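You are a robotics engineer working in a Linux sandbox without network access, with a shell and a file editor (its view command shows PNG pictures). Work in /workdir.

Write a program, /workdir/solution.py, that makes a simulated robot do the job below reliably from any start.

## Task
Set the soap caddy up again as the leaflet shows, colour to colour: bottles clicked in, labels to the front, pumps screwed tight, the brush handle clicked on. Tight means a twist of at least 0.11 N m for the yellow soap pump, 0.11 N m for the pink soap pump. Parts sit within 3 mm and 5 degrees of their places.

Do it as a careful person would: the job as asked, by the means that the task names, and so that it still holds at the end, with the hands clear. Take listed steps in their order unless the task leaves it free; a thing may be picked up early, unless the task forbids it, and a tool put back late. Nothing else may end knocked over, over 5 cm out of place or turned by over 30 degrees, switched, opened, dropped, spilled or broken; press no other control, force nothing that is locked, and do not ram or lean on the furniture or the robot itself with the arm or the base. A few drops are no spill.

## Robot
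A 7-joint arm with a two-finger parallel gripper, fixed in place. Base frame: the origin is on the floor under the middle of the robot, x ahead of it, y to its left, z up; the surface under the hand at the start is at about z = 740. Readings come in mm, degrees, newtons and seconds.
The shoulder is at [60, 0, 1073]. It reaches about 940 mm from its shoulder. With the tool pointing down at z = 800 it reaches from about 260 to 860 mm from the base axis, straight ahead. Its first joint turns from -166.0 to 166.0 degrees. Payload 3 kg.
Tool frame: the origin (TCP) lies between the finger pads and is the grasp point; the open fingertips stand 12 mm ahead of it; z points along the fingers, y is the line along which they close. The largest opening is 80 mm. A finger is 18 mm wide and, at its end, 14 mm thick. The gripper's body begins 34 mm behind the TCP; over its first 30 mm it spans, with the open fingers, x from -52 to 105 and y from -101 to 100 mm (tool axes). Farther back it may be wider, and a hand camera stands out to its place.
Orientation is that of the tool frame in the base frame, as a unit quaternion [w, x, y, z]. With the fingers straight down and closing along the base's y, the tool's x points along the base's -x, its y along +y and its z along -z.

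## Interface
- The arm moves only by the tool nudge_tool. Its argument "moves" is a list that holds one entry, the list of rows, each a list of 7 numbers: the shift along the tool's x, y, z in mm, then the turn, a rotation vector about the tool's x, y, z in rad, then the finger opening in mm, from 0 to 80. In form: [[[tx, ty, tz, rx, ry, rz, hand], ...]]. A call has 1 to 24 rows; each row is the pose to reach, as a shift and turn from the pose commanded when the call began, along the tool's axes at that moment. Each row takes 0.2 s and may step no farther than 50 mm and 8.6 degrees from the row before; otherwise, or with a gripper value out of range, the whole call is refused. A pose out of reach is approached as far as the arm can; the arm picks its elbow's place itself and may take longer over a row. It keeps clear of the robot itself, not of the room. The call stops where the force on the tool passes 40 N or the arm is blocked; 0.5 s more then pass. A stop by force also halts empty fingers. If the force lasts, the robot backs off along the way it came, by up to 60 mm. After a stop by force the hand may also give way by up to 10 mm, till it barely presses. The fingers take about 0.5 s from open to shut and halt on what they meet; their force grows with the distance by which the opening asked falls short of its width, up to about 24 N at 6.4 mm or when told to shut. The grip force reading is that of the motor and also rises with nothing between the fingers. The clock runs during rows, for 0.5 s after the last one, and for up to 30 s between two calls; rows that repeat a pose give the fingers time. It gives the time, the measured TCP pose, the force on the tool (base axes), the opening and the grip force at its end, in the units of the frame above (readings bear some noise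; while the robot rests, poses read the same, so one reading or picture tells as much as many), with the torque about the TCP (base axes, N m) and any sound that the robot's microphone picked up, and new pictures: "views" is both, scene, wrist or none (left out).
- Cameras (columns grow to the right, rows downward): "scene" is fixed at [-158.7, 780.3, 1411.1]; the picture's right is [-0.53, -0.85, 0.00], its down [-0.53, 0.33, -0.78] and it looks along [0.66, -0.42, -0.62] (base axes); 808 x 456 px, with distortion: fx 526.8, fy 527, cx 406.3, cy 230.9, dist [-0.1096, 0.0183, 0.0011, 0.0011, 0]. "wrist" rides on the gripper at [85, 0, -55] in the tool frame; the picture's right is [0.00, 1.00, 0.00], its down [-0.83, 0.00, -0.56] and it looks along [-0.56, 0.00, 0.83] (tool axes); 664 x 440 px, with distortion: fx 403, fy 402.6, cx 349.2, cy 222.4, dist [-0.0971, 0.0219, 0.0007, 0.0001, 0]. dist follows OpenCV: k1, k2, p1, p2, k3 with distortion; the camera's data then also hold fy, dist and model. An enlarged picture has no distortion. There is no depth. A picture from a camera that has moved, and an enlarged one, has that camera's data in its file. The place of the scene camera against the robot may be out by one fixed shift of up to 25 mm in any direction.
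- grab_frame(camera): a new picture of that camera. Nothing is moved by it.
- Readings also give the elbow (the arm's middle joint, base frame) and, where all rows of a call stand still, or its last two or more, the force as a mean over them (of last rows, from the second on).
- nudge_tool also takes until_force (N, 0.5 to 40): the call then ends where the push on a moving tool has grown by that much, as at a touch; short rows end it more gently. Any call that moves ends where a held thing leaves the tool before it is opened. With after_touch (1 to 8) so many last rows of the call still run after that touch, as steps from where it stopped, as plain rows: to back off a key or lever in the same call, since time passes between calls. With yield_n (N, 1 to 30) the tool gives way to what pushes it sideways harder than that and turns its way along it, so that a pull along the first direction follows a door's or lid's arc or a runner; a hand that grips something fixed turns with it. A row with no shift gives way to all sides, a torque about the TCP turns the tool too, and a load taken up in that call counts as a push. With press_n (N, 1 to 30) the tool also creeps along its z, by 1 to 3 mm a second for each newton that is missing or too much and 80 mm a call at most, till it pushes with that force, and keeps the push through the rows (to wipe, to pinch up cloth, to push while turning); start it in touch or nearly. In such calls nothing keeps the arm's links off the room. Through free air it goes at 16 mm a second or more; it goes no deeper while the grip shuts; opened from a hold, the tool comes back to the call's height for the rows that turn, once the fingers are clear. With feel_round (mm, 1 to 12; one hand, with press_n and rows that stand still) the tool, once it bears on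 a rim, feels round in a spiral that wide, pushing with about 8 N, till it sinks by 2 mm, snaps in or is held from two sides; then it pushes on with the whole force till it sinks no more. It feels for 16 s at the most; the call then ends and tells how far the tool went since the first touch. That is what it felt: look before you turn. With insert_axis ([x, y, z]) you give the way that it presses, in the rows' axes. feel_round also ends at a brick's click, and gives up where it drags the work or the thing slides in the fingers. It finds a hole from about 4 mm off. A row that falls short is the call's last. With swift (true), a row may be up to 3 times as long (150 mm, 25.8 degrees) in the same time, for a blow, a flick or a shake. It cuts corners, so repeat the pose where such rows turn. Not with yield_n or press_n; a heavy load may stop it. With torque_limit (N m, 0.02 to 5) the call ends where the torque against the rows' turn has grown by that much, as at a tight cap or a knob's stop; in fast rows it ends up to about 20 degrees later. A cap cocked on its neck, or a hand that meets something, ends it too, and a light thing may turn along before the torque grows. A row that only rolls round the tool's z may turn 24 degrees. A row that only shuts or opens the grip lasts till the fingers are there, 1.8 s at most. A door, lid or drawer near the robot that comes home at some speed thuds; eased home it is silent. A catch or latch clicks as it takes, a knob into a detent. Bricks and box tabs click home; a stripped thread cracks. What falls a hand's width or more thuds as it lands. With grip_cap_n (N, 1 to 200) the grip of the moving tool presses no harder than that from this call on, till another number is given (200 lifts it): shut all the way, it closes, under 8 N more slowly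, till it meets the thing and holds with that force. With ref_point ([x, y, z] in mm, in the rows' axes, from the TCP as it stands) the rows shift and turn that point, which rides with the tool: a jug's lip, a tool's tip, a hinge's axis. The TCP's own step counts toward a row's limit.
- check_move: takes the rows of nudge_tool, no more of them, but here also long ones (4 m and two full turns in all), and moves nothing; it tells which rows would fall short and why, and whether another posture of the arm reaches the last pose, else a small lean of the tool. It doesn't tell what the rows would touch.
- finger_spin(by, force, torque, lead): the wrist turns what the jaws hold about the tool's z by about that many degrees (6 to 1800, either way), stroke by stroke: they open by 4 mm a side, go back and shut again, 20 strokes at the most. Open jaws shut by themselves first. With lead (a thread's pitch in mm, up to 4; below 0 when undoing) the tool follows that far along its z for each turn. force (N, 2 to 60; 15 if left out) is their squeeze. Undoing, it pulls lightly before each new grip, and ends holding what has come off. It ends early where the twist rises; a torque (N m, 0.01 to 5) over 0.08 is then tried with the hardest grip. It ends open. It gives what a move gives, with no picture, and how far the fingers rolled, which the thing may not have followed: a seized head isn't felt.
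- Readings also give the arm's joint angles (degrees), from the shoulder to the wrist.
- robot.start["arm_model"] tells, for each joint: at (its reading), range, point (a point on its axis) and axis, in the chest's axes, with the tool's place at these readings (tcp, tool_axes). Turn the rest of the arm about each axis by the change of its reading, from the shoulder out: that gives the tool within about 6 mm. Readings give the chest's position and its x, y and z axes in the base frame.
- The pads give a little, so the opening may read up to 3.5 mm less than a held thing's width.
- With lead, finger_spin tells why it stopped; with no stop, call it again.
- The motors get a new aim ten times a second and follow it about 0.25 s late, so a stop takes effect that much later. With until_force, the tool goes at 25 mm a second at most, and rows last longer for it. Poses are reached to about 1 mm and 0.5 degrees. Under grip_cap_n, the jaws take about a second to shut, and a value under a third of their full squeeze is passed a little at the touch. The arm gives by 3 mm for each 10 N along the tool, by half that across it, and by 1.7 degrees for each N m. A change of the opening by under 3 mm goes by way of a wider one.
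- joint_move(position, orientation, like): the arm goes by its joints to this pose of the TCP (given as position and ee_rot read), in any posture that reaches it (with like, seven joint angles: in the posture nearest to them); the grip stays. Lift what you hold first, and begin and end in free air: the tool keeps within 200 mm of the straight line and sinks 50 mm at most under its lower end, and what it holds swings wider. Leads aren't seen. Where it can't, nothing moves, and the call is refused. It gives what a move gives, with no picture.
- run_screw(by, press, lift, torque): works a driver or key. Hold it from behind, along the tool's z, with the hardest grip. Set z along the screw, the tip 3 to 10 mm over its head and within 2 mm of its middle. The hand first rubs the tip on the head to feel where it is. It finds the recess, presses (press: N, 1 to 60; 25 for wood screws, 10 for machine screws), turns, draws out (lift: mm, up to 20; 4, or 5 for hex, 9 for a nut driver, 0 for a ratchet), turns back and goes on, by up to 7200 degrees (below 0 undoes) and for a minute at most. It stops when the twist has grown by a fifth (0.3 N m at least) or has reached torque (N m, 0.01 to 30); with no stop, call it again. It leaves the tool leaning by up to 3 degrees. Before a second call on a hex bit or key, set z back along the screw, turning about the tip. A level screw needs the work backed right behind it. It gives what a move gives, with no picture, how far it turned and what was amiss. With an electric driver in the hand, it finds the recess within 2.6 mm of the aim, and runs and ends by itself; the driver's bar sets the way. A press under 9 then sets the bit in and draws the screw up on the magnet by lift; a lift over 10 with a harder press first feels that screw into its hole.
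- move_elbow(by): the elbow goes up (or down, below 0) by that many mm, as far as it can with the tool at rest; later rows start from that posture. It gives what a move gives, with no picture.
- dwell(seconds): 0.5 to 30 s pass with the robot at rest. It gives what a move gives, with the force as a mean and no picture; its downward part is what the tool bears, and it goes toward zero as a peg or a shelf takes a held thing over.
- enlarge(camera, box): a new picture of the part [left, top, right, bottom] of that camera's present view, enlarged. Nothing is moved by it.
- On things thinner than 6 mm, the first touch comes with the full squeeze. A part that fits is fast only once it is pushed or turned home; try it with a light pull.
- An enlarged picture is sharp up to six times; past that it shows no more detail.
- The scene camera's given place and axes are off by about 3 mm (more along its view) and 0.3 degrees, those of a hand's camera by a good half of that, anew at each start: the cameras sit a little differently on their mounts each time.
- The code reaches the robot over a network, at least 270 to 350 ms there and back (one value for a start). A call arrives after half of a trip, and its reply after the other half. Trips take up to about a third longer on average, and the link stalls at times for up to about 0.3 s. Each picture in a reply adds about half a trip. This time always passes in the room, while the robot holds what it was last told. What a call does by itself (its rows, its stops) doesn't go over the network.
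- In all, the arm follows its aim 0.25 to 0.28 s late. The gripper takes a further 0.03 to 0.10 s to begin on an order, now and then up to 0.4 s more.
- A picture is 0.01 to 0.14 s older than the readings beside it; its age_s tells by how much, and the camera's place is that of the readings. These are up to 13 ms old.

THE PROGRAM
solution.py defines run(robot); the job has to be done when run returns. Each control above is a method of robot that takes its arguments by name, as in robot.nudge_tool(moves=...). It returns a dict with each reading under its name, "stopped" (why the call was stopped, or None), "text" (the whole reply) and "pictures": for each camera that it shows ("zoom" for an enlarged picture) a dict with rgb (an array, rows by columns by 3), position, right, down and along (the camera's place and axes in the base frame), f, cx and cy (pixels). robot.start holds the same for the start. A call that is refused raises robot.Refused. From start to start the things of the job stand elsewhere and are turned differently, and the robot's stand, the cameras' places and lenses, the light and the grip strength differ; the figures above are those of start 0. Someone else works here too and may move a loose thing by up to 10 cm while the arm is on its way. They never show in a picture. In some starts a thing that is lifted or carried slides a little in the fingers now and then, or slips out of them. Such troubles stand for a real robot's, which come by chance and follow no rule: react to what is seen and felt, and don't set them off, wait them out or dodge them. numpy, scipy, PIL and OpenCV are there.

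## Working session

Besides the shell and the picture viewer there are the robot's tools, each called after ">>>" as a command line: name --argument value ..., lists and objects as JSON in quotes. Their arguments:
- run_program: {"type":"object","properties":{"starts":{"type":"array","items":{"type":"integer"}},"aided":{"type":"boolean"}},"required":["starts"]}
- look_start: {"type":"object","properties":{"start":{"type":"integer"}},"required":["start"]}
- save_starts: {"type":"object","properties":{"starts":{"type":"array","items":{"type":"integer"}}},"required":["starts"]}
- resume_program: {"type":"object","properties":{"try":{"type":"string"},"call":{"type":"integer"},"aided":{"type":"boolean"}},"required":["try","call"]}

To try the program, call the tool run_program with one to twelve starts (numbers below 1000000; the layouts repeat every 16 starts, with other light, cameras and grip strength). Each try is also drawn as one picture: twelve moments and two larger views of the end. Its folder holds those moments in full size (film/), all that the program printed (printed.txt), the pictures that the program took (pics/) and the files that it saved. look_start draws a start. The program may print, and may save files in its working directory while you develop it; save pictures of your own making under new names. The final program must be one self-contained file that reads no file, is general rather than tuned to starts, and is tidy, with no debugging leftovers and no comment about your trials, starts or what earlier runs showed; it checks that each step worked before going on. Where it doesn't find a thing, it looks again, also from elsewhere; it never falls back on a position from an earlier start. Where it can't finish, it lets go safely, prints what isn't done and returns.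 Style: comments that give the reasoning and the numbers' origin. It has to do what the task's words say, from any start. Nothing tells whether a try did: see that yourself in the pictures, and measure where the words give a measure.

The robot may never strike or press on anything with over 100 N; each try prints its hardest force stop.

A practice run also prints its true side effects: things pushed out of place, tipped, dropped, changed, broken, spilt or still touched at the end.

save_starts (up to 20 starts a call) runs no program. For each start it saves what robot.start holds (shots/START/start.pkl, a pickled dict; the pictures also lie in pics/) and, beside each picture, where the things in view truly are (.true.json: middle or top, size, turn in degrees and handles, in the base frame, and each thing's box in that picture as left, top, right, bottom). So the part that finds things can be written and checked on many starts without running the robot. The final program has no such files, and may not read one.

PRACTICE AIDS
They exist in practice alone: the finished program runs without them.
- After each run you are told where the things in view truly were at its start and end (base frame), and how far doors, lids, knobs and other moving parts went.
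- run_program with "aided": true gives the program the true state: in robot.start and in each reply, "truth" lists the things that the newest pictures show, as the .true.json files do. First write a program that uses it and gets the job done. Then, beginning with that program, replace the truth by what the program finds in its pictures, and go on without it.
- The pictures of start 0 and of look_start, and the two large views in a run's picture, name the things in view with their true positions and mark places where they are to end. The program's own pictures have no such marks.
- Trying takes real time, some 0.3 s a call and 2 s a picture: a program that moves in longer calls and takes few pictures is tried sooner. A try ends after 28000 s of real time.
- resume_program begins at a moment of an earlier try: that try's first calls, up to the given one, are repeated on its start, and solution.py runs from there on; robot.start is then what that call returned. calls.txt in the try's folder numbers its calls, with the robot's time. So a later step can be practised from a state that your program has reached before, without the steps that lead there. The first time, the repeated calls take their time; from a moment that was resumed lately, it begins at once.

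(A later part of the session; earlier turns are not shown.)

View /workdir/tmp/t7.png

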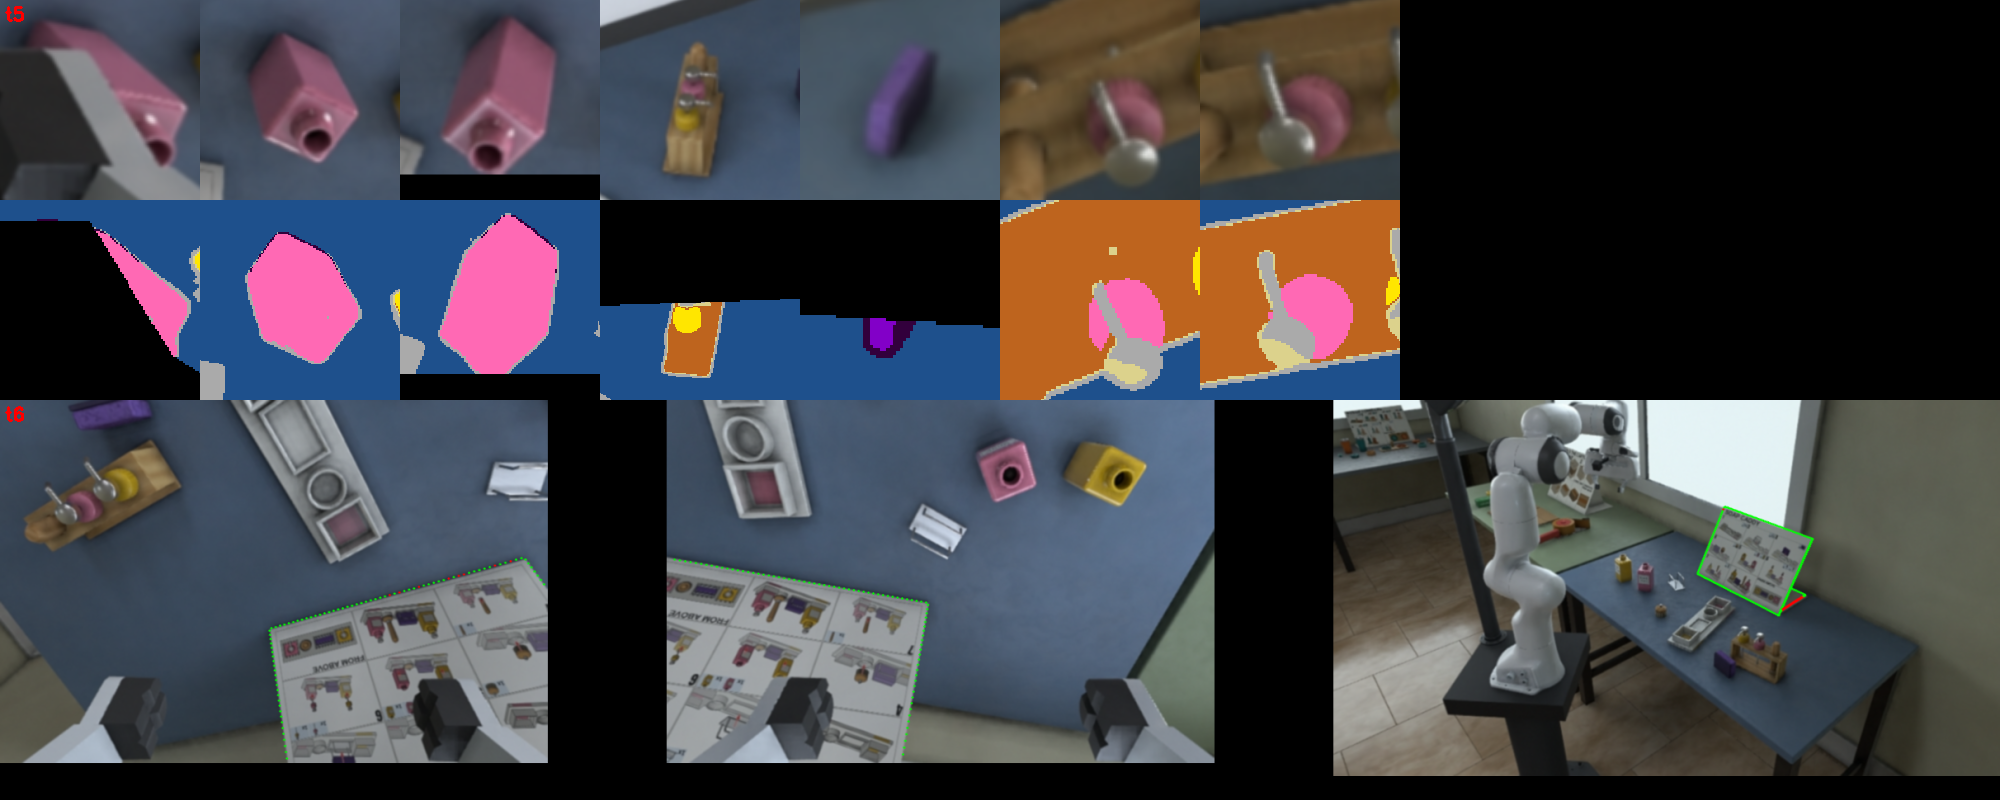

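```bash
cd /workdir/dev; wc -l *.py; cat build.sh; cat a_geom.py b_things.py
```

```text
   224 a_geom.py
    81 b_things.py
   231 c_arm.py
   315 d_vision.py
    43 dev.py
    81 devfit.py
    27 e1.py
    11 e10.py
    24 e11.py
     8 e12.py
    28 e13.py
    13 e14.py
    25 e15.py
    14 e16.py
    22 e2.py
    33 e3.py
    27 e4.py
    26 e5.py
    27 e6.py
    10 e7.py
     8 e8.py
    20 e9.py
    93 e_thing.py
     9 ed.py
     7 f1.py
    13 f2.py
     8 f3.py
    19 f4.py
    16 f5.py
   154 f_plan.py
   279 g_job.py
   389 h_work.py
    63 lib0.py
    17 lib1.py
    11 note.py
    18 ortho.py
    26 rec.py
    15 s1.py
    30 shapes_dev.py
  2465 total
cd /workdir/dev; cat a_geom.py b_things.py c_arm.py d_vision.py e_thing.py f_plan.py g_job.py h_work.py note.py rec.py > ../solution.py; python -m pyflakes ../solution.py 2>/dev/null; python -c "compile(open('../solution.py').read(),'s','exec')"
import collections
import functools
import heapq
import itertools
import re

import cv2
import numpy as np
from scipy.spatial import ConvexHull
from scipy.spatial.transform import Rotation

# ---------------------------------------------------------------------------
# Poses: 4 x 4 matrices, in mm and degrees
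# ---------------------------------------------------------------------------

X, Y, Z = np.eye(3)
TABLE = 740.0


def shift(x=0.0, y=0.0, z=0.0):
    T = np.eye(4)
    T[:3, 3] = x, y, z
    return T


def turn(axis, degrees):
    return twisted(np.r_[0, 0, 0, unit(axis) * np.radians(degrees)])


def unit(v):
    v = np.asarray(v, float)
    return v / np.maximum(np.linalg.norm(v, axis=-1, keepdims=True), 1e-9)


def inverse(T):
    return np.linalg.inv(T)


def apply(T, points):
    return np.asarray(points, float) @ T[:3, :3].T + T[:3, 3]


def rotvec(T):
    return Rotation.from_matrix(T[..., :3, :3]).as_rotvec()


def twisted(twist):
    """The pose made of a shift and a rotation vector (rad); many at once if given in rows."""
    twist = np.asarray(twist, float)
    rows = twist.reshape(-1, 6)
    T = np.tile(np.eye(4), (len(rows), 1, 1))
    T[:, :3, :3], T[:, :3, 3] = Rotation.from_rotvec(rows[:, 3:]).as_matrix(), rows[:, :3]
    return T.reshape(twist.shape[:-1] + (4, 4))


def gap(A, B):
    """How far two poses are apart: mm and degrees."""
    return np.linalg.norm(A[:3, 3] - B[:3, 3]), np.degrees(np.linalg.norm(rotvec(inverse(A) @ B)))


def twist_of(T):
    return np.concatenate([T[..., :3, 3], rotvec(T)], axis=-1)


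def heading(v):
    return np.degrees(np.arctan2(v[1], v[0]))


def angle(u, v):
    return np.degrees(np.arccos(np.clip(unit(u) @ unit(v), -1, 1)))


def wrap(degrees):
    return (degrees + 180) % 360 - 180


def about(point, T):
    """The turn T, made about a point."""
    return shift(*point) @ T @ shift(*-np.asarray(point, float))


def swing(u, v):
    """The smallest turn that takes direction u into v."""
    axis = np.cross(u, v)
    if np.linalg.norm(axis) < 1e-9:
        axis = np.cross(u, [0.6, 0.64, 0.48])
    return turn(axis, angle(u, v))


# ---------------------------------------------------------------------------
# Shapes: unions of convex pieces, used both for seeing and for keeping clear
# ---------------------------------------------------------------------------

def block(xs, ys, zs, rounding=0.0):
    corners = np.array(list(itertools.product(xs, ys, zs)), float)
    if not rounding:
        return corners
    outward = np.sign(corners - corners.mean(0))
    octant = unit([p for p in itertools.product(range(4), repeat=3) if sum(p) == 3])
    return np.vstack([c + rounding * s * (octant - 1) for c, s in zip(corners, outward)])


def lathe(*profile, sides=24, at=(0, 0)):
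    """A round piece from (radius, height) pairs."""
    a = np.arange(sides) * 2 * np.pi / sides
    return np.vstack([np.c_[at[0] + r * np.cos(a), at[1] + r * np.sin(a), np.full(sides, z)] for r, z in profile])


def rod(a, b, radius):
    a, b = np.asarray(a, float), np.asarray(b, float)
    return apply(shift(*a) @ swing(Z, unit(b - a)), lathe((radius, 0), (radius, np.linalg.norm(b - a)), sides=12))


def wall(outline, section):
    """The mitred pieces of a closed wall; the section holds (outward offset, height) pairs."""
    outline = np.asarray(outline, float)
    along = unit(np.roll(outline, -1, 0) - outline)
    out = np.c_[along[:, 1], -along[:, 0]]
    before = np.roll(out, 1, 0)
    mitre = (out + before) / (1 + (out * before).sum(1, keepdims=True))
    ribs = [np.array([[*(p + d * m), z] for d, z in section]) for p, m in zip(outline, mitre)]
    return [np.vstack([ribs[i - 1], ribs[i]]) for i in range(len(ribs))]


def oblong(x, half_x, half_y):
    return [(x - half_x, -half_y), (x + half_x, -half_y), (x + half_x, half_y), (x - half_x, half_y)]


class Solid:
    """A union of convex pieces, each given by its corner points and kept as the planes of its faces."""

    def __init__(self, pieces):
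        self.hulls = [ConvexHull(corners) for corners in pieces]
        planes = [h.equations[np.unique(h.equations.round(3), axis=0, return_index=True)[1]] for h in self.hulls]
        self.planes = np.vstack(planes).astype(np.float32)
        self.first = np.cumsum([0] + [len(p) for p in planes[:-1]])
        self.corners = np.vstack(pieces)
        self.middle = (self.corners.min(0) + self.corners.max(0)) / 2
        self.radius = np.linalg.norm(self.corners - self.middle, axis=1).max()

    def heights(self, points):
        return points.astype(np.float32) @ self.planes[:, :3].T + self.planes[:, 3]

    def distance(self, points):
        """Signed distance of points (shape's frame) from the skin; somewhat too small off corners."""
        return np.concatenate([np.maximum.reduceat(self.heights(points[i:i + 4000]), self.first, axis=1).min(1)
                               for i in range(0, len(points), 4000)] or [np.zeros(0)])

    def hides(self, points, eye, grow=-0.15):
        """Whether the shape, grown by so many mm, stands between each point and the eye."""
        hidden = np.zeros(len(points), bool)
        rays = unit(points - eye)
        near = np.linalg.norm(np.cross(rays, self.middle - eye), axis=1) < self.radius + grow + 1
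        if near.any():
            a, b = self.heights(points[near]) - grow, self.heights(eye[None]) - grow
            with np.errstate(divide='ignore', invalid='ignore'):
                cut = a / (a - b)
            enter = np.maximum.reduceat(np.where(a > 0, np.where(b > 0, 2, cut), 0), self.first, axis=1)
            leave = np.minimum.reduceat(np.where((b > 0) & (a <= 0), cut, 1), self.first, axis=1)
            hidden[near] = (enter < leave).any(1)
        return hidden


class Shape(Solid):
    """A solid made of (corner points, colour) pairs, with points along its edges and over its skin."""

    def __init__(self, pieces, spacing=3.0):
        super().__init__([corners for corners, _ in pieces])
        self.colours = np.array([colour for _, colour in pieces])
        skin = np.vstack([self._skin(hull, spacing * 1.3, k) for k, hull in enumerate(self.hulls)])
        skin = skin[self.distance(skin[:, :3] + 0.2 * skin[:, 3:6]) > 0]
        self.skin, self.skin_normal, self.skin_colour = skin[:, :3], skin[:, 3:6], self.colours[skin[:, 6].astype(int)]
        edges = np.vstack([self._edges(hull, spacing, k) for k, hull in enumerate(self.hulls)])
        p, n0, n1 = edges[:, :3], edges[:, 6:9], edges[:, 9:12]

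        def in_other(points, depth=0.0):
            inside = np.maximum.reduceat(self.heights(points), self.first, axis=1) < -depth
            inside[np.arange(len(points)), edges[:, 13].astype(int)] = False
            return inside.any(1)

        # Where another piece buries the edge, or carries one of its faces on, there is no edge to see.
        keep = ~in_other(p, 0.1)
        for n, other in ((n0, n1), (n1, n0)):
            past = p + 0.3 * unit(other - n * (n * other).sum(1)[:, None])
            keep &= ~in_other(past - 0.1 * n) | in_other(past + 0.1 * n)
        edges = edges[keep]
        self.edge, self.edge_along, self.edge_n0, self.edge_n1 = (edges[:, i:i + 3] for i in (0, 3, 6, 9))
        self.edge_length = edges[:, 12]
        self.edge_sharp = (self.edge_n0 * self.edge_n1).sum(1) < np.cos(np.radians(52))
        self.cloud = np.vstack([self.skin, self.edge[self.edge_sharp]])

    @staticmethod
    def _edges(hull, spacing, k):
        rows = []
        normals = hull.equations[:, :3]
        for i, (face, neighbours) in enumerate(zip(hull.simplices, hull.neighbors)):
            for corner, j in enumerate(neighbours):
                if j > i and normals[i] @ normals[j] < 0.9995:
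                    a, b = hull.points[face[corner - 1]], hull.points[face[corner - 2]]
                    length = np.linalg.norm(b - a)
                    n = max(1, round(length / spacing))
                    rest = np.r_[(b - a) / length, normals[i], normals[j], length / n, k]
                    rows.append(np.c_[a + (np.arange(n)[:, None] + 0.5) / n * (b - a), np.tile(rest, (n, 1))])
        return np.vstack(rows)

    @staticmethod
    def _skin(hull, spacing, k):
        """Evenly scattered points (an additive low-discrepancy sequence) with their normals."""
        a, b, c = hull.points[hull.simplices].transpose(1, 0, 2)
        area = np.cumsum(np.linalg.norm(np.cross(b - a, c - a), axis=1) / 2)
        n = max(12, int(area[-1] / spacing ** 2))
        face = np.searchsorted(area, (np.arange(n) + 0.5) / n * area[-1])
        u, v = (np.arange(n)[:, None] * [0.754878, 0.569840] % 1).T[:, :, None]
        u = np.sqrt(u)
        return np.c_[a[face] + u * (b - a)[face] + u * v * (c - b)[face], hull.equations[face, :3], np.full(n, k)]

    def outline(self, eye):
        """The edge points seen from the eye: their indices, and which of them are on a silhouette."""
        to_eye = unit(eye - self.edge)
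        f0, f1 = (self.edge_n0 * to_eye).sum(1), (self.edge_n1 * to_eye).sum(1)
        rim = (f0 > 0) != (f1 > 0)
        seen = np.flatnonzero(rim | (self.edge_sharp & (f0 > 0)))
        seen = seen[~self.hides(self.edge[seen] + 0.4 * to_eye[seen], eye)]
        return seen, rim[seen]


# ---------------------------------------------------------------------------
# The things, as measured in pictures. Each has its origin in the middle of its
# foot and z up; its front (colour strips, label, spout, purple side) is at -y.
# ---------------------------------------------------------------------------

GREY, WOOD, BRISTLE, YELLOW, PINK, PURPLE, DARK, BLUE, UNKNOWN = range(9)
FLOOR = 14.0                                   # the caddy's floor, on which all parts stand
SOCKET = {YELLOW: -113.0, PINK: 113.0}         # places along the caddy
TRAY, CUP = -31.0, 50.0
RACK_PLATE = 4.0
SHELF = 82.0                                   # the drying stand's top, on which the collars rest
STAND_PLACES = [shift(-55, 0, SHELF), shift(0, 0, SHELF), shift(55, 0, 8)]
COLLAR_LOOSE, COLLAR_TIGHT = 106.0, 98.0       # a pump's collar over its bottle's foot
STUD_SEAT = 36.0                               # the handle's foot over the brush head's


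def painted(colour, *pieces):
    return [(piece, colour) for piece in pieces]


def caddy_pieces():
    def rim(outline, thickness, top, chamfer):
        return wall(outline, [(0, FLOOR - 1), (thickness, FLOOR - 1), (thickness, top), (chamfer, top),
                              (0, top - chamfer)])

    pieces = painted(GREY, block((-155, 155), (-50, 50), (2, FLOOR), 1.8), *rim(oblong(TRAY, 39, 23), 5, 22, 2),
                     *rim(lathe((22.2, 0), at=(CUP, 0))[:, :2], 4, 34, 2))
    for colour, x in SOCKET.items():
        pieces += painted(GREY, *rim(oblong(x, 28, 28), 6, 40, 3.3))
        pieces += painted(colour, block((x - 22, x + 22), (-22, 22), (FLOOR - 1, FLOOR + 0.3)),
                          block((x - 30, x + 30), (-50.3, -49), (4, 12)))
    return pieces


def stand_pieces():
    return painted(WOOD, block((-85, 85), (-35, 35), (0, 7.5), 1.5), block((-85, 85), (-25, 25), (74.3, SHELF)),
                   block((-85, -77.2), (-25, 25), (7, 75)), block((77.2, 85), (-25, 25), (7, 75)))


def leaflet_pieces():
    return painted(GREY, apply(turn(X, -29.5), block((-211, 211), (0, 3), (0, 304))),
                   block((-200, 200), (5, 190), (0, 3)))


def rack_pieces():
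    pieces = [block((-37.5, 37.5), (-21.8, 21.8), (0, 3.6), 1)]
    for side in (-1, 1):
        pieces.append(rod((-28.5, side * 20.5, 43.5), (28.5, side * 20.5, 43.5), 2))
        for end in (-1, 1):
            knee = (end * 30, side * 17, 33.6)
            pieces += [rod((end * 30, side * 17, 3), knee, 2), rod(knee, (end * 28.5, side * 20.5, 43.5), 2)]
    return painted(GREY, *pieces)


def sponge_pieces():
    return [(block((-37, 37), (-13.5, 6.6), (0, 56), 3.5), PURPLE), (block((-37, 37), (6.6, 13.7), (0, 56), 2.4), DARK)]


def head_pieces():
    return [(lathe((20.7, 0), (17.4, 20)), BRISTLE), (lathe((21, 20), (21, 30.4), (8, 36), sides=32), WOOD),
            (lathe((4.5, 35), (4.5, 45.5), (3, 47), sides=16), GREY)]


def bottle_pieces(colour):
    return painted(colour, block((-27, 27), (-27, 27), (0, 93.4), 5), lathe((15, 93), (12.3, 99)),
                   lathe((12.3, 94), (12.3, 112))) + [(block((-22, 22), (-27.3, -26), (36, 76)), GREY)]


def pump_pieces(colour):
    """The origin is at the collar's lower rim."""
    return [(lathe((17, 0), (17, 17.9), (13.5, 20.8), sides=32), colour)] + painted(
        GREY, lathe((4, 20), (4, 36), sides=16), lathe((11.4, 35), (11.4, 46), (6.9, 47.8)),
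        rod((0, -8, 42.6), (0, -29.3, 42.6), 2.6), rod((0, -29.3, 42.6), (0, -35.1, 36.1), 2.6),
        lathe((2.9, -70), (2.9, 1), sides=12))


def handle_pieces():
    return [(lathe((9.7, 0), (9.7, 13.5)), GREY),
            (lathe((10.1, 13.5), (11.5, 50), (12.6, 100), (12.2, 108.6), (7.8, 116)), WOOD)]
```

```bash
cd /workdir/dev; cat c_arm.py
```

```text
# ---------------------------------------------------------------------------
# The arm and its hand
# ---------------------------------------------------------------------------

DOWN = turn(Y, 180)                            # the tool pointing straight down
OPEN = 80.0


class Trouble(Exception):
    """A step didn't go as expected; the robot frees its hand, looks again and retries."""


def tool_pose(position, yaw, tilt=(0.0, 0.0)):
    """Any pose of the tool, as a turn about the upright and then a tilt from straight down (rad)."""
    return shift(*position) @ turn(Z, yaw) @ twisted([0, 0, 0, *tilt, 0]) @ DOWN


def yaw_and_tilt(T):
    lean = swing(Z, -T[:3, 2])
    yaw = heading((inverse(lean) @ T @ DOWN)[:3, 0])
    return yaw, apply(turn(Z, -yaw), rotvec(lean))[:2]


def between(A, B, parts, rounds=0):
    """Poses on the way from A to B. With equal tilts the tool only turns about the upright, so that
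    what it holds stays level; rounds adds whole turns to the shortest one."""
    (yaw, tilt), (end_yaw, end_tilt) = yaw_and_tilt(A), yaw_and_tilt(B)
    by = wrap(end_yaw - yaw) + 360 * rounds
    return [tool_pose(A[:3, 3] + s * (B - A)[:3, 3], yaw + s * by, tilt + s * (end_tilt - tilt)) for s in parts]


def effort(A, B, mm, degrees, rounds=0):
    """How many steps of so many mm and degrees the way from A to B takes."""
    (yaw, tilt), (end_yaw, end_tilt) = yaw_and_tilt(A), yaw_and_tilt(B)
    turned = np.hypot(wrap(end_yaw - yaw) + 360 * rounds, np.degrees(np.linalg.norm(end_tilt - tilt)))
    return max(gap(A, B)[0] / mm, turned / degrees, 1e-6)


def sampled(A, B, mm=20, degrees=8, rounds=0):
    n = int(np.ceil(effort(A, B, mm, degrees, rounds)))
    return between(A, B, np.arange(1, n + 1) / n, rounds)


@functools.lru_cache(maxsize=None)
def fingers(opening):
    pieces = []
    for side in (-1, 1):
        inner = side * opening / 2
        pad = block((-9, 9), (inner, inner + side * 15), (-6, 12))
        root = block((-10.5, 10.5), (inner + side * 2, inner + side * 27), (-36, -22))
        pieces += [pad, np.vstack([pad[pad[:, 2] < 0], root])]
    return Solid(pieces)


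@functools.lru_cache(maxsize=None)
def hand(opening):
    """In the tool frame: the fingers, the body, the box on its one side, the camera and its bracket on
    the other, and the wrist's last link."""
    body = np.vstack([block((-24, 24), (-102, 102), (-34, -35)), block((-32, 32), (-104, 104), (-55, -102))])
    return Solid([hull.points for hull in fingers(opening).hulls] + [
        body, block((-52, -28), (-18, 18), (-86, -44)), block((70, 112), (-22, 22), (-88, -46)),
        block((28, 95), (-15, 15), (-104, -72)), lathe((48, -100), (62, -130), (62, -215), sides=12)])


class Kinematics:
    """The arm's joints as the robot describes them, for many postures at once."""
    LINKS = ((1, 3, 85), (3, 5, 70), (5, 6, 62))   # from joint, to joint, radius round the line between

    def __init__(self, start):
        model, chest = start['arm_model'], np.eye(4)
        chest[:3, :3], chest[:3, 3] = np.transpose(start['chest axes']), start['chest position']
        self.points, self.axes = apply(chest, model['point']), unit(np.array(model['axis']) @ chest[:3, :3].T)
        self.at, self.limits = np.array(model['at']), np.array(model['range']).T
        self.tool = reading_pose(start)
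        self.shoulder = self.points[1]

    def forward(self, q):
        """The tool's poses, and a point on and the direction of each joint's axis."""
        T, points, axes = np.tile(np.eye(4), (len(q), 1, 1)), [], []
        for point, axis, by in zip(self.points, self.axes, np.radians(q - self.at).T[:, :, None, None]):
            points.append(T[:, :3, :3] @ point + T[:, :3, 3])
            axes.append(T[:, :3, :3] @ axis)
            K = np.zeros((4, 4))
            K[:3, :3] = np.cross(np.eye(3), axis)
            K[:3, 3] = -K[:3, :3] @ point
            T = T + T @ (np.sin(by) * K + (1 - np.cos(by)) * (K @ K))
        return T @ self.tool, np.stack(points, 1), np.stack(axes, 1)

    def solve(self, poses, q=None, rounds=25):
        """Postures for the poses, elbow up unless begun from q, and the degrees that each has to spare
        to a joint's end or to the stretched elbow; negative where the pose isn't reached."""
        poses = np.asarray(poses)
        if q is None:
            q = np.tile([0.0, 20, 0, 100, 0, 60, 0], (len(poses), 1))
            q[:, 0] = heading((poses[:, :3, 3] - 150 * poses[:, :3, 2] - self.shoulder).T)
            middle = self.limits[:, 6].mean()
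            R = poses[:, :3, :3] @ DOWN[:3, :3]
            yaw = np.degrees(np.arctan2(R[:, 1, 0] - R[:, 0, 1], R[:, 0, 0] + R[:, 1, 1]))
            q[:, 6] = middle + wrap(q[:, 0] - yaw - middle)
        low, high = self.limits.copy()
        low[3] = 34                                # at 27 degrees the elbow is stretched
        mobility = np.array([1, 1, 0.3, 1, 1, 1, 1])   # the third joint swings the elbow aside
        for _ in range(rounds):
            T, points, axes = self.forward(q)
            error = np.c_[(poses - T)[:, :3, 3] / 300, rotvec(poses @ inverse(T))]
            if np.abs(error).max() < 1e-3:
                break
            J = np.concatenate([np.cross(axes, T[:, None, :3, 3] - points) / 300, axes], axis=2)
            moved = J * mobility[:, None]
            step = (moved @ np.linalg.solve(J.transpose(0, 2, 1) @ moved + 1e-3 * np.eye(6), error[..., None]))[..., 0]
            step /= np.maximum(1, np.abs(step).max(1, keepdims=True) / 0.4)
            q = np.clip(q + np.degrees(step), low, high)
        spare = np.minimum(q - low, high - q).min(1)
        return q, np.where(np.abs(error).max(1) < 4e-3, spare, -1.0)

    def follow(self, q, poses):
        """The postures along a row of near poses, or None if a joint would come to its end."""
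        way = []
        for pose in poses:
            (q,), (spare,) = self.solve([pose], q[None], rounds=8)
            if spare < 1:
                return None
            way.append(q)
        return np.array(way)

    def links(self, q):
        points = self.forward(np.array([q]))[1][0]
        return [(points[a], points[b], radius) for a, b, radius in self.LINKS]

    def body(self, q):
        """The arm and its pedestal as a solid, generously, for what they hide from the scene camera."""
        column = (self.shoulder * [1, 1, 0], self.shoulder, 110)
        return Solid([rod(a - r * unit(b - a), b + r * unit(b - a), r + 15) for a, b, r in self.links(q) + [column]])


def reading_pose(reading):
    T = shift(*reading['position'])
    T[:3, :3] = Rotation.from_quat(np.roll(reading['ee_rot'], -1)).as_matrix()
    return T


class Arm:
    """Sends the moves and keeps the latest reading."""

    def __init__(self, robot):
        self.robot, self.kinematics = robot, Kinematics(robot.start)
        self.asked, self.heard = OPEN, []
        self.note(robot.start)

    def note(self, reply):
        self.reading, self.pose, self.joints = reply, reading_pose(reply), np.array(reply['joint angles'])
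        self.width = reply['grip_width']
        self.listen(reply)
        return reply['stopped']

    def listen(self, reply):
        for sounds in re.findall(r'heard: ([^\n;]*)', reply.get('text', '')):
            self.heard += re.findall('snap|pop|thud|crack', sounds)

    def nudge(self, twists, **options):
        """Runs rows given in the tool's frame and tells why they were stopped, if they were."""
        rows = [[*map(float, twist), float(self.asked)] for twist in twists]
        stopped = self.note(self.robot.nudge_tool(moves=[rows], **options))
        if stopped and 'left the tool' in stopped:
            raise Trouble('the thing slipped out of the fingers')
        return stopped

    def move(self, goal, step=45.0, rounds=0, eased=True, **options):
        """Goes straight to a pose, at most step mm a row. A row may turn 8.6 degrees and a call has 24
        rows; easing in and out like a cosine makes the fastest row 1.57 times the mean one."""
        rows = effort(self.pose, goal, step, 7.5, rounds) * (1.57 if eased else 1)
        calls = int(np.ceil(rows / 24))
        for end in between(self.pose, goal, np.arange(1, calls + 1) / calls, rounds):
            n = min(24, int(np.ceil(rows / calls)))
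            parts = np.arange(1, n + 1) / n
            poses = between(self.pose, end, (1 - np.cos(np.pi * parts)) / 2 if eased else parts)
            stopped = self.nudge(twist_of(inverse(self.pose) @ np.array(poses)), **options)
            if stopped:
                return stopped
        return None

    def reach(self, goal, **options):
        """A move through free air, which has to arrive."""
        stopped = self.move(goal, **options)
        mm, degrees = gap(self.pose, goal)
        if stopped or mm > 12 or degrees > 3:
            raise Trouble('the arm did not arrive: %s' % (stopped or 'short by %.0f mm, %.0f degrees' % (mm, degrees)))

    def settle(self, goal):
        """Takes out the millimetre by which a move misses its pose."""
        for _ in range(3):
            mm, degrees = gap(self.pose, goal)
            if mm < 0.3 and degrees < 0.2:
                return
            self.reach(goal, step=10)

    def grip(self, opening, **options):
        self.asked = opening
        self.nudge(np.zeros((1, 6)), **options)

    def feel(self, readings=1):
        """The force and the torque at rest, as a mean."""
        felt = []
        for _ in range(readings):
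            self.note(self.robot.dwell(seconds=0.5))
            felt.append(np.r_[self.reading.get('mean force', self.reading['force']), self.reading['wrist_torque']])
        return np.mean(felt, axis=0)

    def by_joints(self, goal, like):
        orientation = np.roll(Rotation.from_matrix(goal[:3, :3]).as_quat(), 1)
        try:
            self.note(self.robot.joint_move(position=goal[:3, 3].tolist(), orientation=orientation.tolist(),
                                            like=like.tolist()))
        except self.robot.Refused as refusal:
            raise Trouble('the arm cannot go there: %s' % refusal)

    def can_follow(self, path):
        """Asks the robot, whose choice of the elbow's place decides, whether it can go along a path."""
        poses = np.array(path)[np.unique(np.linspace(0, len(path) - 1, 24).astype(int))]
        twists = twist_of(inverse(self.pose) @ poses)
        for before, twist in zip(twists, twists[1:]):      # past half a turn the vector has to go on growing
            beyond = twist[3:] - 2 * np.pi * unit(twist[3:])
            if np.linalg.norm(beyond - before[3:]) < np.linalg.norm(twist[3:] - before[3:]):
                twist[3:] = beyond
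        try:
            reply = self.robot.check_move(moves=[[[*map(float, twist), float(self.asked)] for twist in twists]])
        except self.robot.Refused:
            return False
        return not reply.get('would fall short')
```

```bash
cd /workdir/dev; cat d_vision.py
```

```text
# ---------------------------------------------------------------------------
# Seeing: colours say roughly where a thing is, its edges say exactly
# ---------------------------------------------------------------------------

# Hues as (log red/green, log blue/green), counted from the blue table's, which takes out a camera's cast.
TABLE_HUE = np.array([-0.19, 0.19])
HUES = [(BLUE, 0, 0), (BLUE, -0.05, 0.06), (GREY, 0.13, -0.13), (GREY, 0.2, -0.2), (BRISTLE, 0.22, -0.4),
        (WOOD, 0.37, -0.44), (WOOD, 0.44, -0.62), (YELLOW, 0.29, -0.68), (YELLOW, 0.37, -1.0),
        (PINK, 0.44, -0.08), (PINK, 0.66, 0), (PURPLE, 0.42, 0.42), (DARK, 0.24, 0.19)]

# What a pixel's colour (column) says for a surface of some colour (row) being there. Kindred colours,
# and the colours that steel mirrors, count neither way.
AGREEMENT = np.full((UNKNOWN + 1, UNKNOWN + 1), -0.6, np.float32)
AGREEMENT[:, BLUE], AGREEMENT[:, UNKNOWN] = -1, 0
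for _a, _b in ((WOOD, BRISTLE), (WOOD, YELLOW), (BRISTLE, YELLOW), (BRISTLE, GREY), (PURPLE, DARK)):
    AGREEMENT[_a, _b] = AGREEMENT[_b, _a] = 0
AGREEMENT[range(BLUE), range(BLUE)] = 1

_k = np.arange(110) + 0.5                      # directions spread evenly over the sphere (golden angle)
DIRECTIONS = np.c_[np.sqrt(1 - (1 - _k / 55) ** 2)[:, None] * np.c_[np.cos(2.39996 * _k), np.sin(2.39996 * _k)],
                   1 - _k / 55]
CUBE_TURNS = twisted(np.c_[np.zeros((24, 3)), Rotation.create_group('O').as_rotvec()])

# How far a pose may be off, as shifts (mm) and turns (rad) along and about three axes.
STANDING = np.array([1, 1, 0, 0, 0, 1])
TUMBLED = np.ones(6)


class Camera:
    """Keeps the correction of a camera's given place, and how far off that is said to be."""

    def __init__(self, mm, degrees):
        self.correction, self.doubt = np.eye(4), np.repeat([mm, np.radians(degrees)], 3)


class View:
    """A picture without distortion, its pixels sorted by colour, and the robot's parts that are in it."""

    def __init__(self, picture, camera, robot_parts):
        self.camera, self.robot_parts = camera, robot_parts
        self.given = shift(*picture['position'])
        self.given[:3, :3] = Rotation.from_matrix(np.c_[picture['right'], picture['down'], picture['along']]).as_matrix()
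        self.f = picture['f']
        self.K = np.array([[self.f, 0, picture['cx']], [0, picture.get('fy', self.f), picture['cy']], [0, 0, 1]])
        rgb = cv2.undistort(picture['rgb'].astype(np.float32), self.K, np.array(picture.get('dist', [0.0] * 5)))
        rgb = cv2.GaussianBlur(rgb, (0, 0), 0.7)
        self.size = np.array(rgb.shape[1::-1])
        self.light = np.log(rgb + 20)          # so that an edge counts alike in light and shade
        hue = np.log((rgb[..., ::2] + 4) / (rgb[..., 1:2] + 4))
        table = np.linalg.norm(hue - TABLE_HUE, axis=2) < 0.11
        hue -= np.median(hue[table], axis=0) if table.mean() > 0.03 else TABLE_HUE
        nearest = np.argmin([(hue[..., 0] - r) ** 2 + (hue[..., 1] - b) ** 2 for _, r, b in HUES], axis=0)
        self.colours = np.array([colour for colour, _, _ in HUES], np.uint8)[nearest]
        for solid, pose in robot_parts:
            self.colours[self.cover(solid, pose, 2)] = UNKNOWN

    @property
    def pose(self):
        return self.given @ self.camera.correction

    def project(self, points):
        """Pixel places; points behind the camera land far outside the picture."""
        p = apply(inverse(self.pose), points) @ self.K.T
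        return p[..., :2] / np.maximum(p[..., 2:], 1e-3)

    def rays(self, pixels):
        return (pixels - self.K[:2, 2]) / np.diag(self.K)[:2] @ self.pose[:3, :2].T + self.pose[:3, 2]

    def at_height(self, pixels, z):
        rays, eye = self.rays(pixels), self.pose[:3, 3]
        return eye + rays * ((z - eye[2]) / np.minimum(rays[..., 2], -0.02))[..., None]

    def cover(self, solid, pose, grow):
        """The pixels that a solid covers, and so many more all round."""
        mask = np.zeros(self.size[::-1], np.uint8)
        for hull in solid.hulls:
            corners = apply(pose, hull.points[hull.vertices])
            corners = corners[apply(inverse(self.pose), corners)[:, 2] > 10]
            if len(corners) > 2:
                cv2.fillConvexPoly(mask, cv2.convexHull(self.project(corners).round().astype(np.int32)), 1)
        return cv2.dilate(mask, np.ones((2 * grow + 1,) * 2, np.uint8)) > 0

    def shows(self, points, others):
        """Which points are in the picture and not behind the robot or one of the other things."""
        pixels = self.project(points)
        shown = ((pixels > 3) & (pixels < self.size - 4)).all(1)
        for solid, pose in self.robot_parts + [(other.shape, other.pose) for other in others]:
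            back = inverse(pose)
            shown[shown] = ~solid.hides(apply(back, points[shown]), apply(back, self.pose[:3, 3]), grow=0.4)
        return shown

    def unexplained(self, others, table):
        """The colours, with UNKNOWN wherever the other things account for them or the room begins."""
        colours = self.colours.copy()
        for other in others:
            alike = np.isin(colours, other.shape.colours) | (other.printed & (colours != BLUE))
            colours[alike & self.cover(other.shape, other.pose, 2)] = UNKNOWN
        if table is not None:
            grid = np.dstack(np.meshgrid(*(np.arange(2, n, 4) for n in self.size)))
            outside = (~table.holds(self.at_height(grid, TABLE))).astype(np.uint8)
            colours[cv2.resize(outside, tuple(self.size), interpolation=cv2.INTER_NEAREST) > 0] = UNKNOWN
        colours[[0, -1]] = colours[:, [0, -1]] = UNKNOWN
        return colours


class TableTop:
    """The part of the table that some views show, on a grid of 5 mm."""
    CELL, HALF = 5, 300

    def __init__(self, views):
        x = (np.arange(2 * self.HALF) - self.HALF) * self.CELL
        self.points = np.dstack([*np.meshgrid(x, x, indexing='ij'), np.full((len(x),) * 2, TABLE)])
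        blue = np.zeros(self.points.shape[:2], np.uint8)
        for view in views:
            u, v = view.project(self.points).clip(-9, 9999).astype(np.float32).transpose(2, 0, 1)
            blue |= cv2.remap((view.colours == BLUE).astype(np.uint8), u, v, cv2.INTER_NEAREST)
        blue = cv2.morphologyEx(blue, cv2.MORPH_OPEN, np.ones((5, 5), np.uint8))
        outlines = cv2.findContours(blue, cv2.RETR_EXTERNAL, cv2.CHAIN_APPROX_SIMPLE)[0]
        if not outlines:
            raise Trouble('the table is not in view')
        self.seen = blue > 0
        self.inside = cv2.fillConvexPoly(np.zeros_like(blue), cv2.convexHull(max(outlines, key=cv2.contourArea)), 1)
        self.to_edge = cv2.distanceTransform(self.inside, cv2.DIST_L2, 3) * self.CELL

    def holds(self, points, margin=0):
        i = (points[..., :2] / self.CELL + self.HALF + 0.5).clip(0, 2 * self.HALF - 1).astype(int)
        return self.to_edge[i[..., 0], i[..., 1]] > margin


class Marks:
    """Points on a shape, and a halo of points 5 mm round it, each weighted by how much it shows from each
    direction. A pose scores near 1 where the points have the shape's colours and the halo has not."""

    def __init__(self, shape, count=260):
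        pick = np.linspace(0, len(shape.skin) - 1, count).astype(int)
        skin, normals, colours = shape.skin[pick], shape.skin_normal[pick], shape.skin_colour[pick]
        halo, weights = skin + (5 + shape.radius / 25) * normals, []
        for d in DIRECTIONS:
            eye = shape.middle + 20 * shape.radius * d
            facing = np.maximum(normals @ d, 0) * ~shape.hides(skin + 0.5 * normals, eye)
            beside = ~shape.hides(halo + 3 * shape.radius * unit(halo - eye), eye, grow=2)
            weights.append(np.r_[facing, beside * 0.6 * facing.sum() / max(1, beside.sum())])
        self.weights = (np.array(weights) / np.array(weights)[:, :count].sum(1).mean()).astype(np.float32)
        self.points = np.c_[np.vstack([skin, halo]), np.ones(2 * count)].T.astype(np.float32)
        self.says = np.vstack([AGREEMENT[colours], -np.maximum(AGREEMENT[colours], 0)]).ravel()
        self.rows = np.arange(2 * count) * AGREEMENT.shape[1]

    def score(self, poses, view, colours):
        seen = inverse(view.pose) @ poses
        p = (view.K @ seen[:, :3]).astype(np.float32) @ self.points
        depth = np.maximum(p[:, 2], 1e-3)
        u, v = ((p[:, i] / depth + 0.5).clip(0, view.size[i] - 1).astype(np.int32) for i in (0, 1))
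        to_eye = -np.einsum('nji,nj->ni', seen[:, :3, :3], seen[:, :3, 3])
        weights = self.weights[(to_eye @ DIRECTIONS.T).argmax(1)]
        return (weights * self.says[self.rows + colours[v, u]]).sum(1)


class Evidence:
    """What some views say of one thing, given where the others are."""

    def __init__(self, thing, views, others, table):
        self.thing, self.views, self.table = thing, views, table
        self.colours = [view.unexplained(others, table) for view in views]
        self.random = np.random.default_rng(len(others))

    def score(self, poses):
        return sum(self.thing.marks.score(np.asarray(poses), *pair) for pair in zip(self.views, self.colours))

    def guesses(self, count, height=None):
        """Poses that each put a point of the thing's main colour on a pixel of that colour: upright with
        the origin at a given height, or else turned any way, on the table or on something low."""
        shape, random, found = self.thing.shape, self.random, [np.zeros((0, 4, 4))]
        main = shape.skin[shape.skin_colour == self.thing.colour]
        for view, colours in zip(self.views, self.colours):
            pixels = np.argwhere(colours == self.thing.colour)[:, ::-1]
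            if len(pixels) < 8:
                continue
            n = count // len(self.views)
            poses = twisted(np.c_[np.zeros((n, 5)), random.uniform(0, 2 * np.pi, n)])
            if height is None:
                poses[::2] = poses[::2] @ CUBE_TURNS[random.integers(24, size=len(poses[::2]))]
                poses[1::2, :3, :3] = Rotation.random(n // 2, random_state=random).as_matrix()
                poses[:, 2, 3] = TABLE - self.lowest(poses) + random.choice([0, 0, 15, 40], n)
            else:
                poses[:, 2, 3] = height
            points = np.einsum('nij,nj->ni', poses[:, :3, :3], random.choice(main, n)) + poses[:, :3, 3]
            poses[:, :3, 3] += view.at_height(random.choice(pixels, n), points[:, 2]) - points
            found.append(poses)
        poses = np.vstack(found)
        return poses if self.table is None else poses[self.table.holds(poses[:, :3, 3])]

    def lowest(self, poses):
        return (poses[:, 2, :3] @ self.thing.shape.corners[::3].T).min(1) + poses[:, 2, 3]

    def climb(self, poses, freedom, mm=12.0, keep=40, axes=np.eye(3)):
        """Improves the best poses by ever smaller random steps along and about the free axes."""
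        shape, scores = self.thing.shape, self.score(poses)
        best = np.argsort(-scores)[:keep]
        poses, scores = poses[best], scores[best]
        for step in np.geomspace(mm, 0.6, 14):
            twists = self.random.normal(size=(len(poses), 14, 6)) * freedom * self.random.integers(2, size=(14, 6))
            twists *= np.repeat([step, step / self.thing.lever], 3)
            steps = twisted((twists.reshape(-1, 3) @ axes.T).reshape(twists.shape))
            middles = (poses[:, :3, :3] @ shape.middle + poses[:, :3, 3])[:, None, :, None]
            steps[..., :3, 3:] += middles - steps[..., :3, :3] @ middles
            tried = (steps @ poses[:, None]).reshape(-1, 4, 4)
            if freedom[2]:
                tried[:, 2, 3] += np.maximum(0, TABLE - self.lowest(tried))
            tried = np.concatenate([poses[:, None], tried.reshape(len(poses), -1, 4, 4)], axis=1)
            got = self.score(tried.reshape(-1, 4, 4)).reshape(len(poses), -1)
            poses, scores = tried[np.arange(len(poses)), got.argmax(1)], got.max(1)
            best = np.argsort(-scores)[:max(6, int(0.85 * len(poses)))]
            poses, scores = poses[best], scores[best]
        return poses[0], scores[0]

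    def which_way(self, pose):
        """Of the poses that give the same outline, the one whose colours fit, and its lead over the next."""
        poses = pose @ self.thing.lookalikes
        scores = self.score(poses)
        best = poses[scores.argmax()]
        rivals = [s for s, other in zip(scores, poses) if gap(best, other)[1] > 50]
        return best, scores.max() - max(rivals, default=-np.inf)


class Edges:
    """The edges that a thing should show in a view, and how far off the picture's nearest edges are."""
    STEPS = np.linspace(-2, 2, 25)

    def __init__(self, thing, view, others, reach):
        shape, eye = thing.shape, view.pose[:3, 3]
        seen, rim = shape.outline(apply(inverse(thing.pose), eye))
        points = apply(thing.pose, shape.edge[seen])
        across = np.cross(unit(points - eye), shape.edge_along[seen] @ thing.pose[:3, :3].T)
        length = shape.edge_length[seen] * np.linalg.norm(across, axis=1)
        keep = length > 0.3
        keep[keep] = view.shows((points + 1.5 * unit(eye - points))[keep], others)
        self.points, self.across, self.length, self.rim = points[keep], unit(across[keep]), length[keep], rim[keep]
        self.pixel = np.linalg.norm(self.points - eye, axis=1) / view.f
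        self.reach = np.maximum(reach, 0.8 * self.pixel)
        self.off = self.strength = np.zeros(len(self.points))
        if not keep.any():
            return
        offsets = self.reach[:, None] * self.STEPS
        pixels = view.project(self.points[:, None] + offsets[..., None] * self.across[:, None]).astype(np.float32)
        profile = cv2.remap(view.light, pixels, None, cv2.INTER_CUBIC, borderMode=cv2.BORDER_REPLICATE)
        spacing = offsets[:, 1] - offsets[:, 0]
        slope = np.linalg.norm(np.gradient(profile, axis=1), axis=2) * (self.pixel / spacing)[:, None]
        before, here, after = slope[:, :-2], slope[:, 1:-1], slope[:, 2:]
        merit = ((here >= before) & (here > after)) * np.sqrt(here) * np.exp(-self.STEPS[1:-1] ** 2 / 2)
        at = np.arange(len(merit)), merit.argmax(1)
        vertex = (after - before)[at] / np.maximum(2 * (2 * here - before - after)[at], 1e-9)
        self.off = offsets[:, 1:-1][at] + vertex.clip(-0.5, 0.5) * spacing
        # Grain and the table's mottling make steps of up to 3 % a pixel.
        self.strength = (merit[at] > 0) * ((here[at] - 0.03) / 0.12).clip(0, 1)

    def motion(self, frame):
        """How the edges move across themselves for a shift and turn in some frame."""
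        return np.c_[self.across @ frame[:3, :3], np.cross(self.points - frame[:3, 3], self.across) @ frame[:3, :3]]


def fit(doubts, views, others, cameras=(), reaches=(2.5, 1.8, 1.2, 0.8, 0.5, 0.4), frame=None):
    """Moves things, and corrects cameras, till the edges match. doubts gives each thing's leeway as shifts
    and turns, along the base's axes at its middle or else in the frame given."""
    things = list(doubts)
    leeway = np.maximum(np.concatenate([doubts[t] for t in things] + [c.doubt for c in cameras]), 1e-6)
    moved = np.concatenate([np.zeros(6 * len(things))] + [twist_of(c.correction) for c in cameras])
    for reach in reaches:
        frames = [shift(*t.middle) if frame is None else frame for t in things]
        rows, found = [], []
        for (i, thing), view in itertools.product(enumerate(things), views):
            edges = Edges(thing, view, [t for t in [*things, *others] if t is not thing], reach)
            row = np.zeros((len(edges.off), len(leeway)))
            row[:, 6 * i:6 * i + 6] = edges.motion(frames[i])
            if view.camera in cameras:
                k = 6 * (len(things) + cameras.index(view.camera))
                row[:, k:k + 6] = -edges.motion(view.pose)
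            # An edge is good to 0.4 pixels and a model to 0.2 mm; errors repeat along 10 mm of an edge.
            weight = edges.strength * edges.length / 10 / ((0.4 * edges.pixel) ** 2 + 0.2 ** 2)
            rows.append(row * leeway)
            found.append(np.c_[edges.off, weight, edges.reach])
        J, (off, weight, scale) = np.vstack(rows), np.vstack(found).T
        x = np.zeros(len(leeway))
        for tolerance in (2, 1, 0.7, 0.5, 0.5):
            W = weight / (1 + ((off - J @ x) / (tolerance * scale)) ** 2) ** 2
            x = np.linalg.solve(J.T @ (J * W[:, None]) + np.eye(len(x)), J.T @ (W * off) - moved / leeway)
        moved += x * leeway
        steps = twisted((x * leeway).reshape(-1, 6))
        for thing, F, step in zip(things, frames, steps):
            thing.pose = F @ step @ inverse(F) @ thing.pose
        for camera, step in zip(cameras, steps[len(things):]):
            camera.correction = camera.correction @ step


def support(thing, views, others):
    """How well views bear out a thing's pose: the share of its skin that has the right colour, the share of
    its outline that has an edge, and how much of it they show (1 for one full view)."""
    shape, shown, agreed, lengths = thing.shape, 0.0, np.zeros(4), np.zeros(2)
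    pick = slice(None, None, max(1, len(shape.skin) // 400))
    skin, normals, colours = shape.skin[pick], shape.skin_normal[pick], shape.skin_colour[pick]
    for view in views:
        eye, off_skin = apply(inverse(thing.pose), view.pose[:3, 3]), skin + 0.8 * normals
        area = np.maximum((normals * unit(eye - skin)).sum(1), 0) * ~shape.hides(off_skin, eye)
        seen = (area > 0) & view.shows(apply(thing.pose, off_skin), others)
        u, v = view.project(apply(thing.pose, skin[seen])).round().clip(0, view.size - 1).astype(int).T
        says, main = AGREEMENT[colours[seen], view.colours[v, u]], colours[seen] == thing.colour
        shown += area[seen].sum() / max(area.sum(), 1e-6)
        agreed += area[seen] @ np.c_[says >= 0, np.ones(len(says)), main & (says > 0), main]
        edges = Edges(thing, view, others, 0.8)
        matched = (edges.strength > 0.1) & (np.abs(edges.off) < np.maximum(0.8, edges.pixel))
        lengths += (edges.length * edges.rim) @ np.c_[matched, np.ones(len(matched))]
    # Kindred colours pass, as long as half of the main colour shows as itself.
    colour = agreed[0] / max(agreed[1], 1e-6) * min(1.0, 2 * (agreed[2] + 0.5) / (agreed[3] + 1))
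    return colour, lengths[0] / max(lengths[1], 1e-6), shown
```

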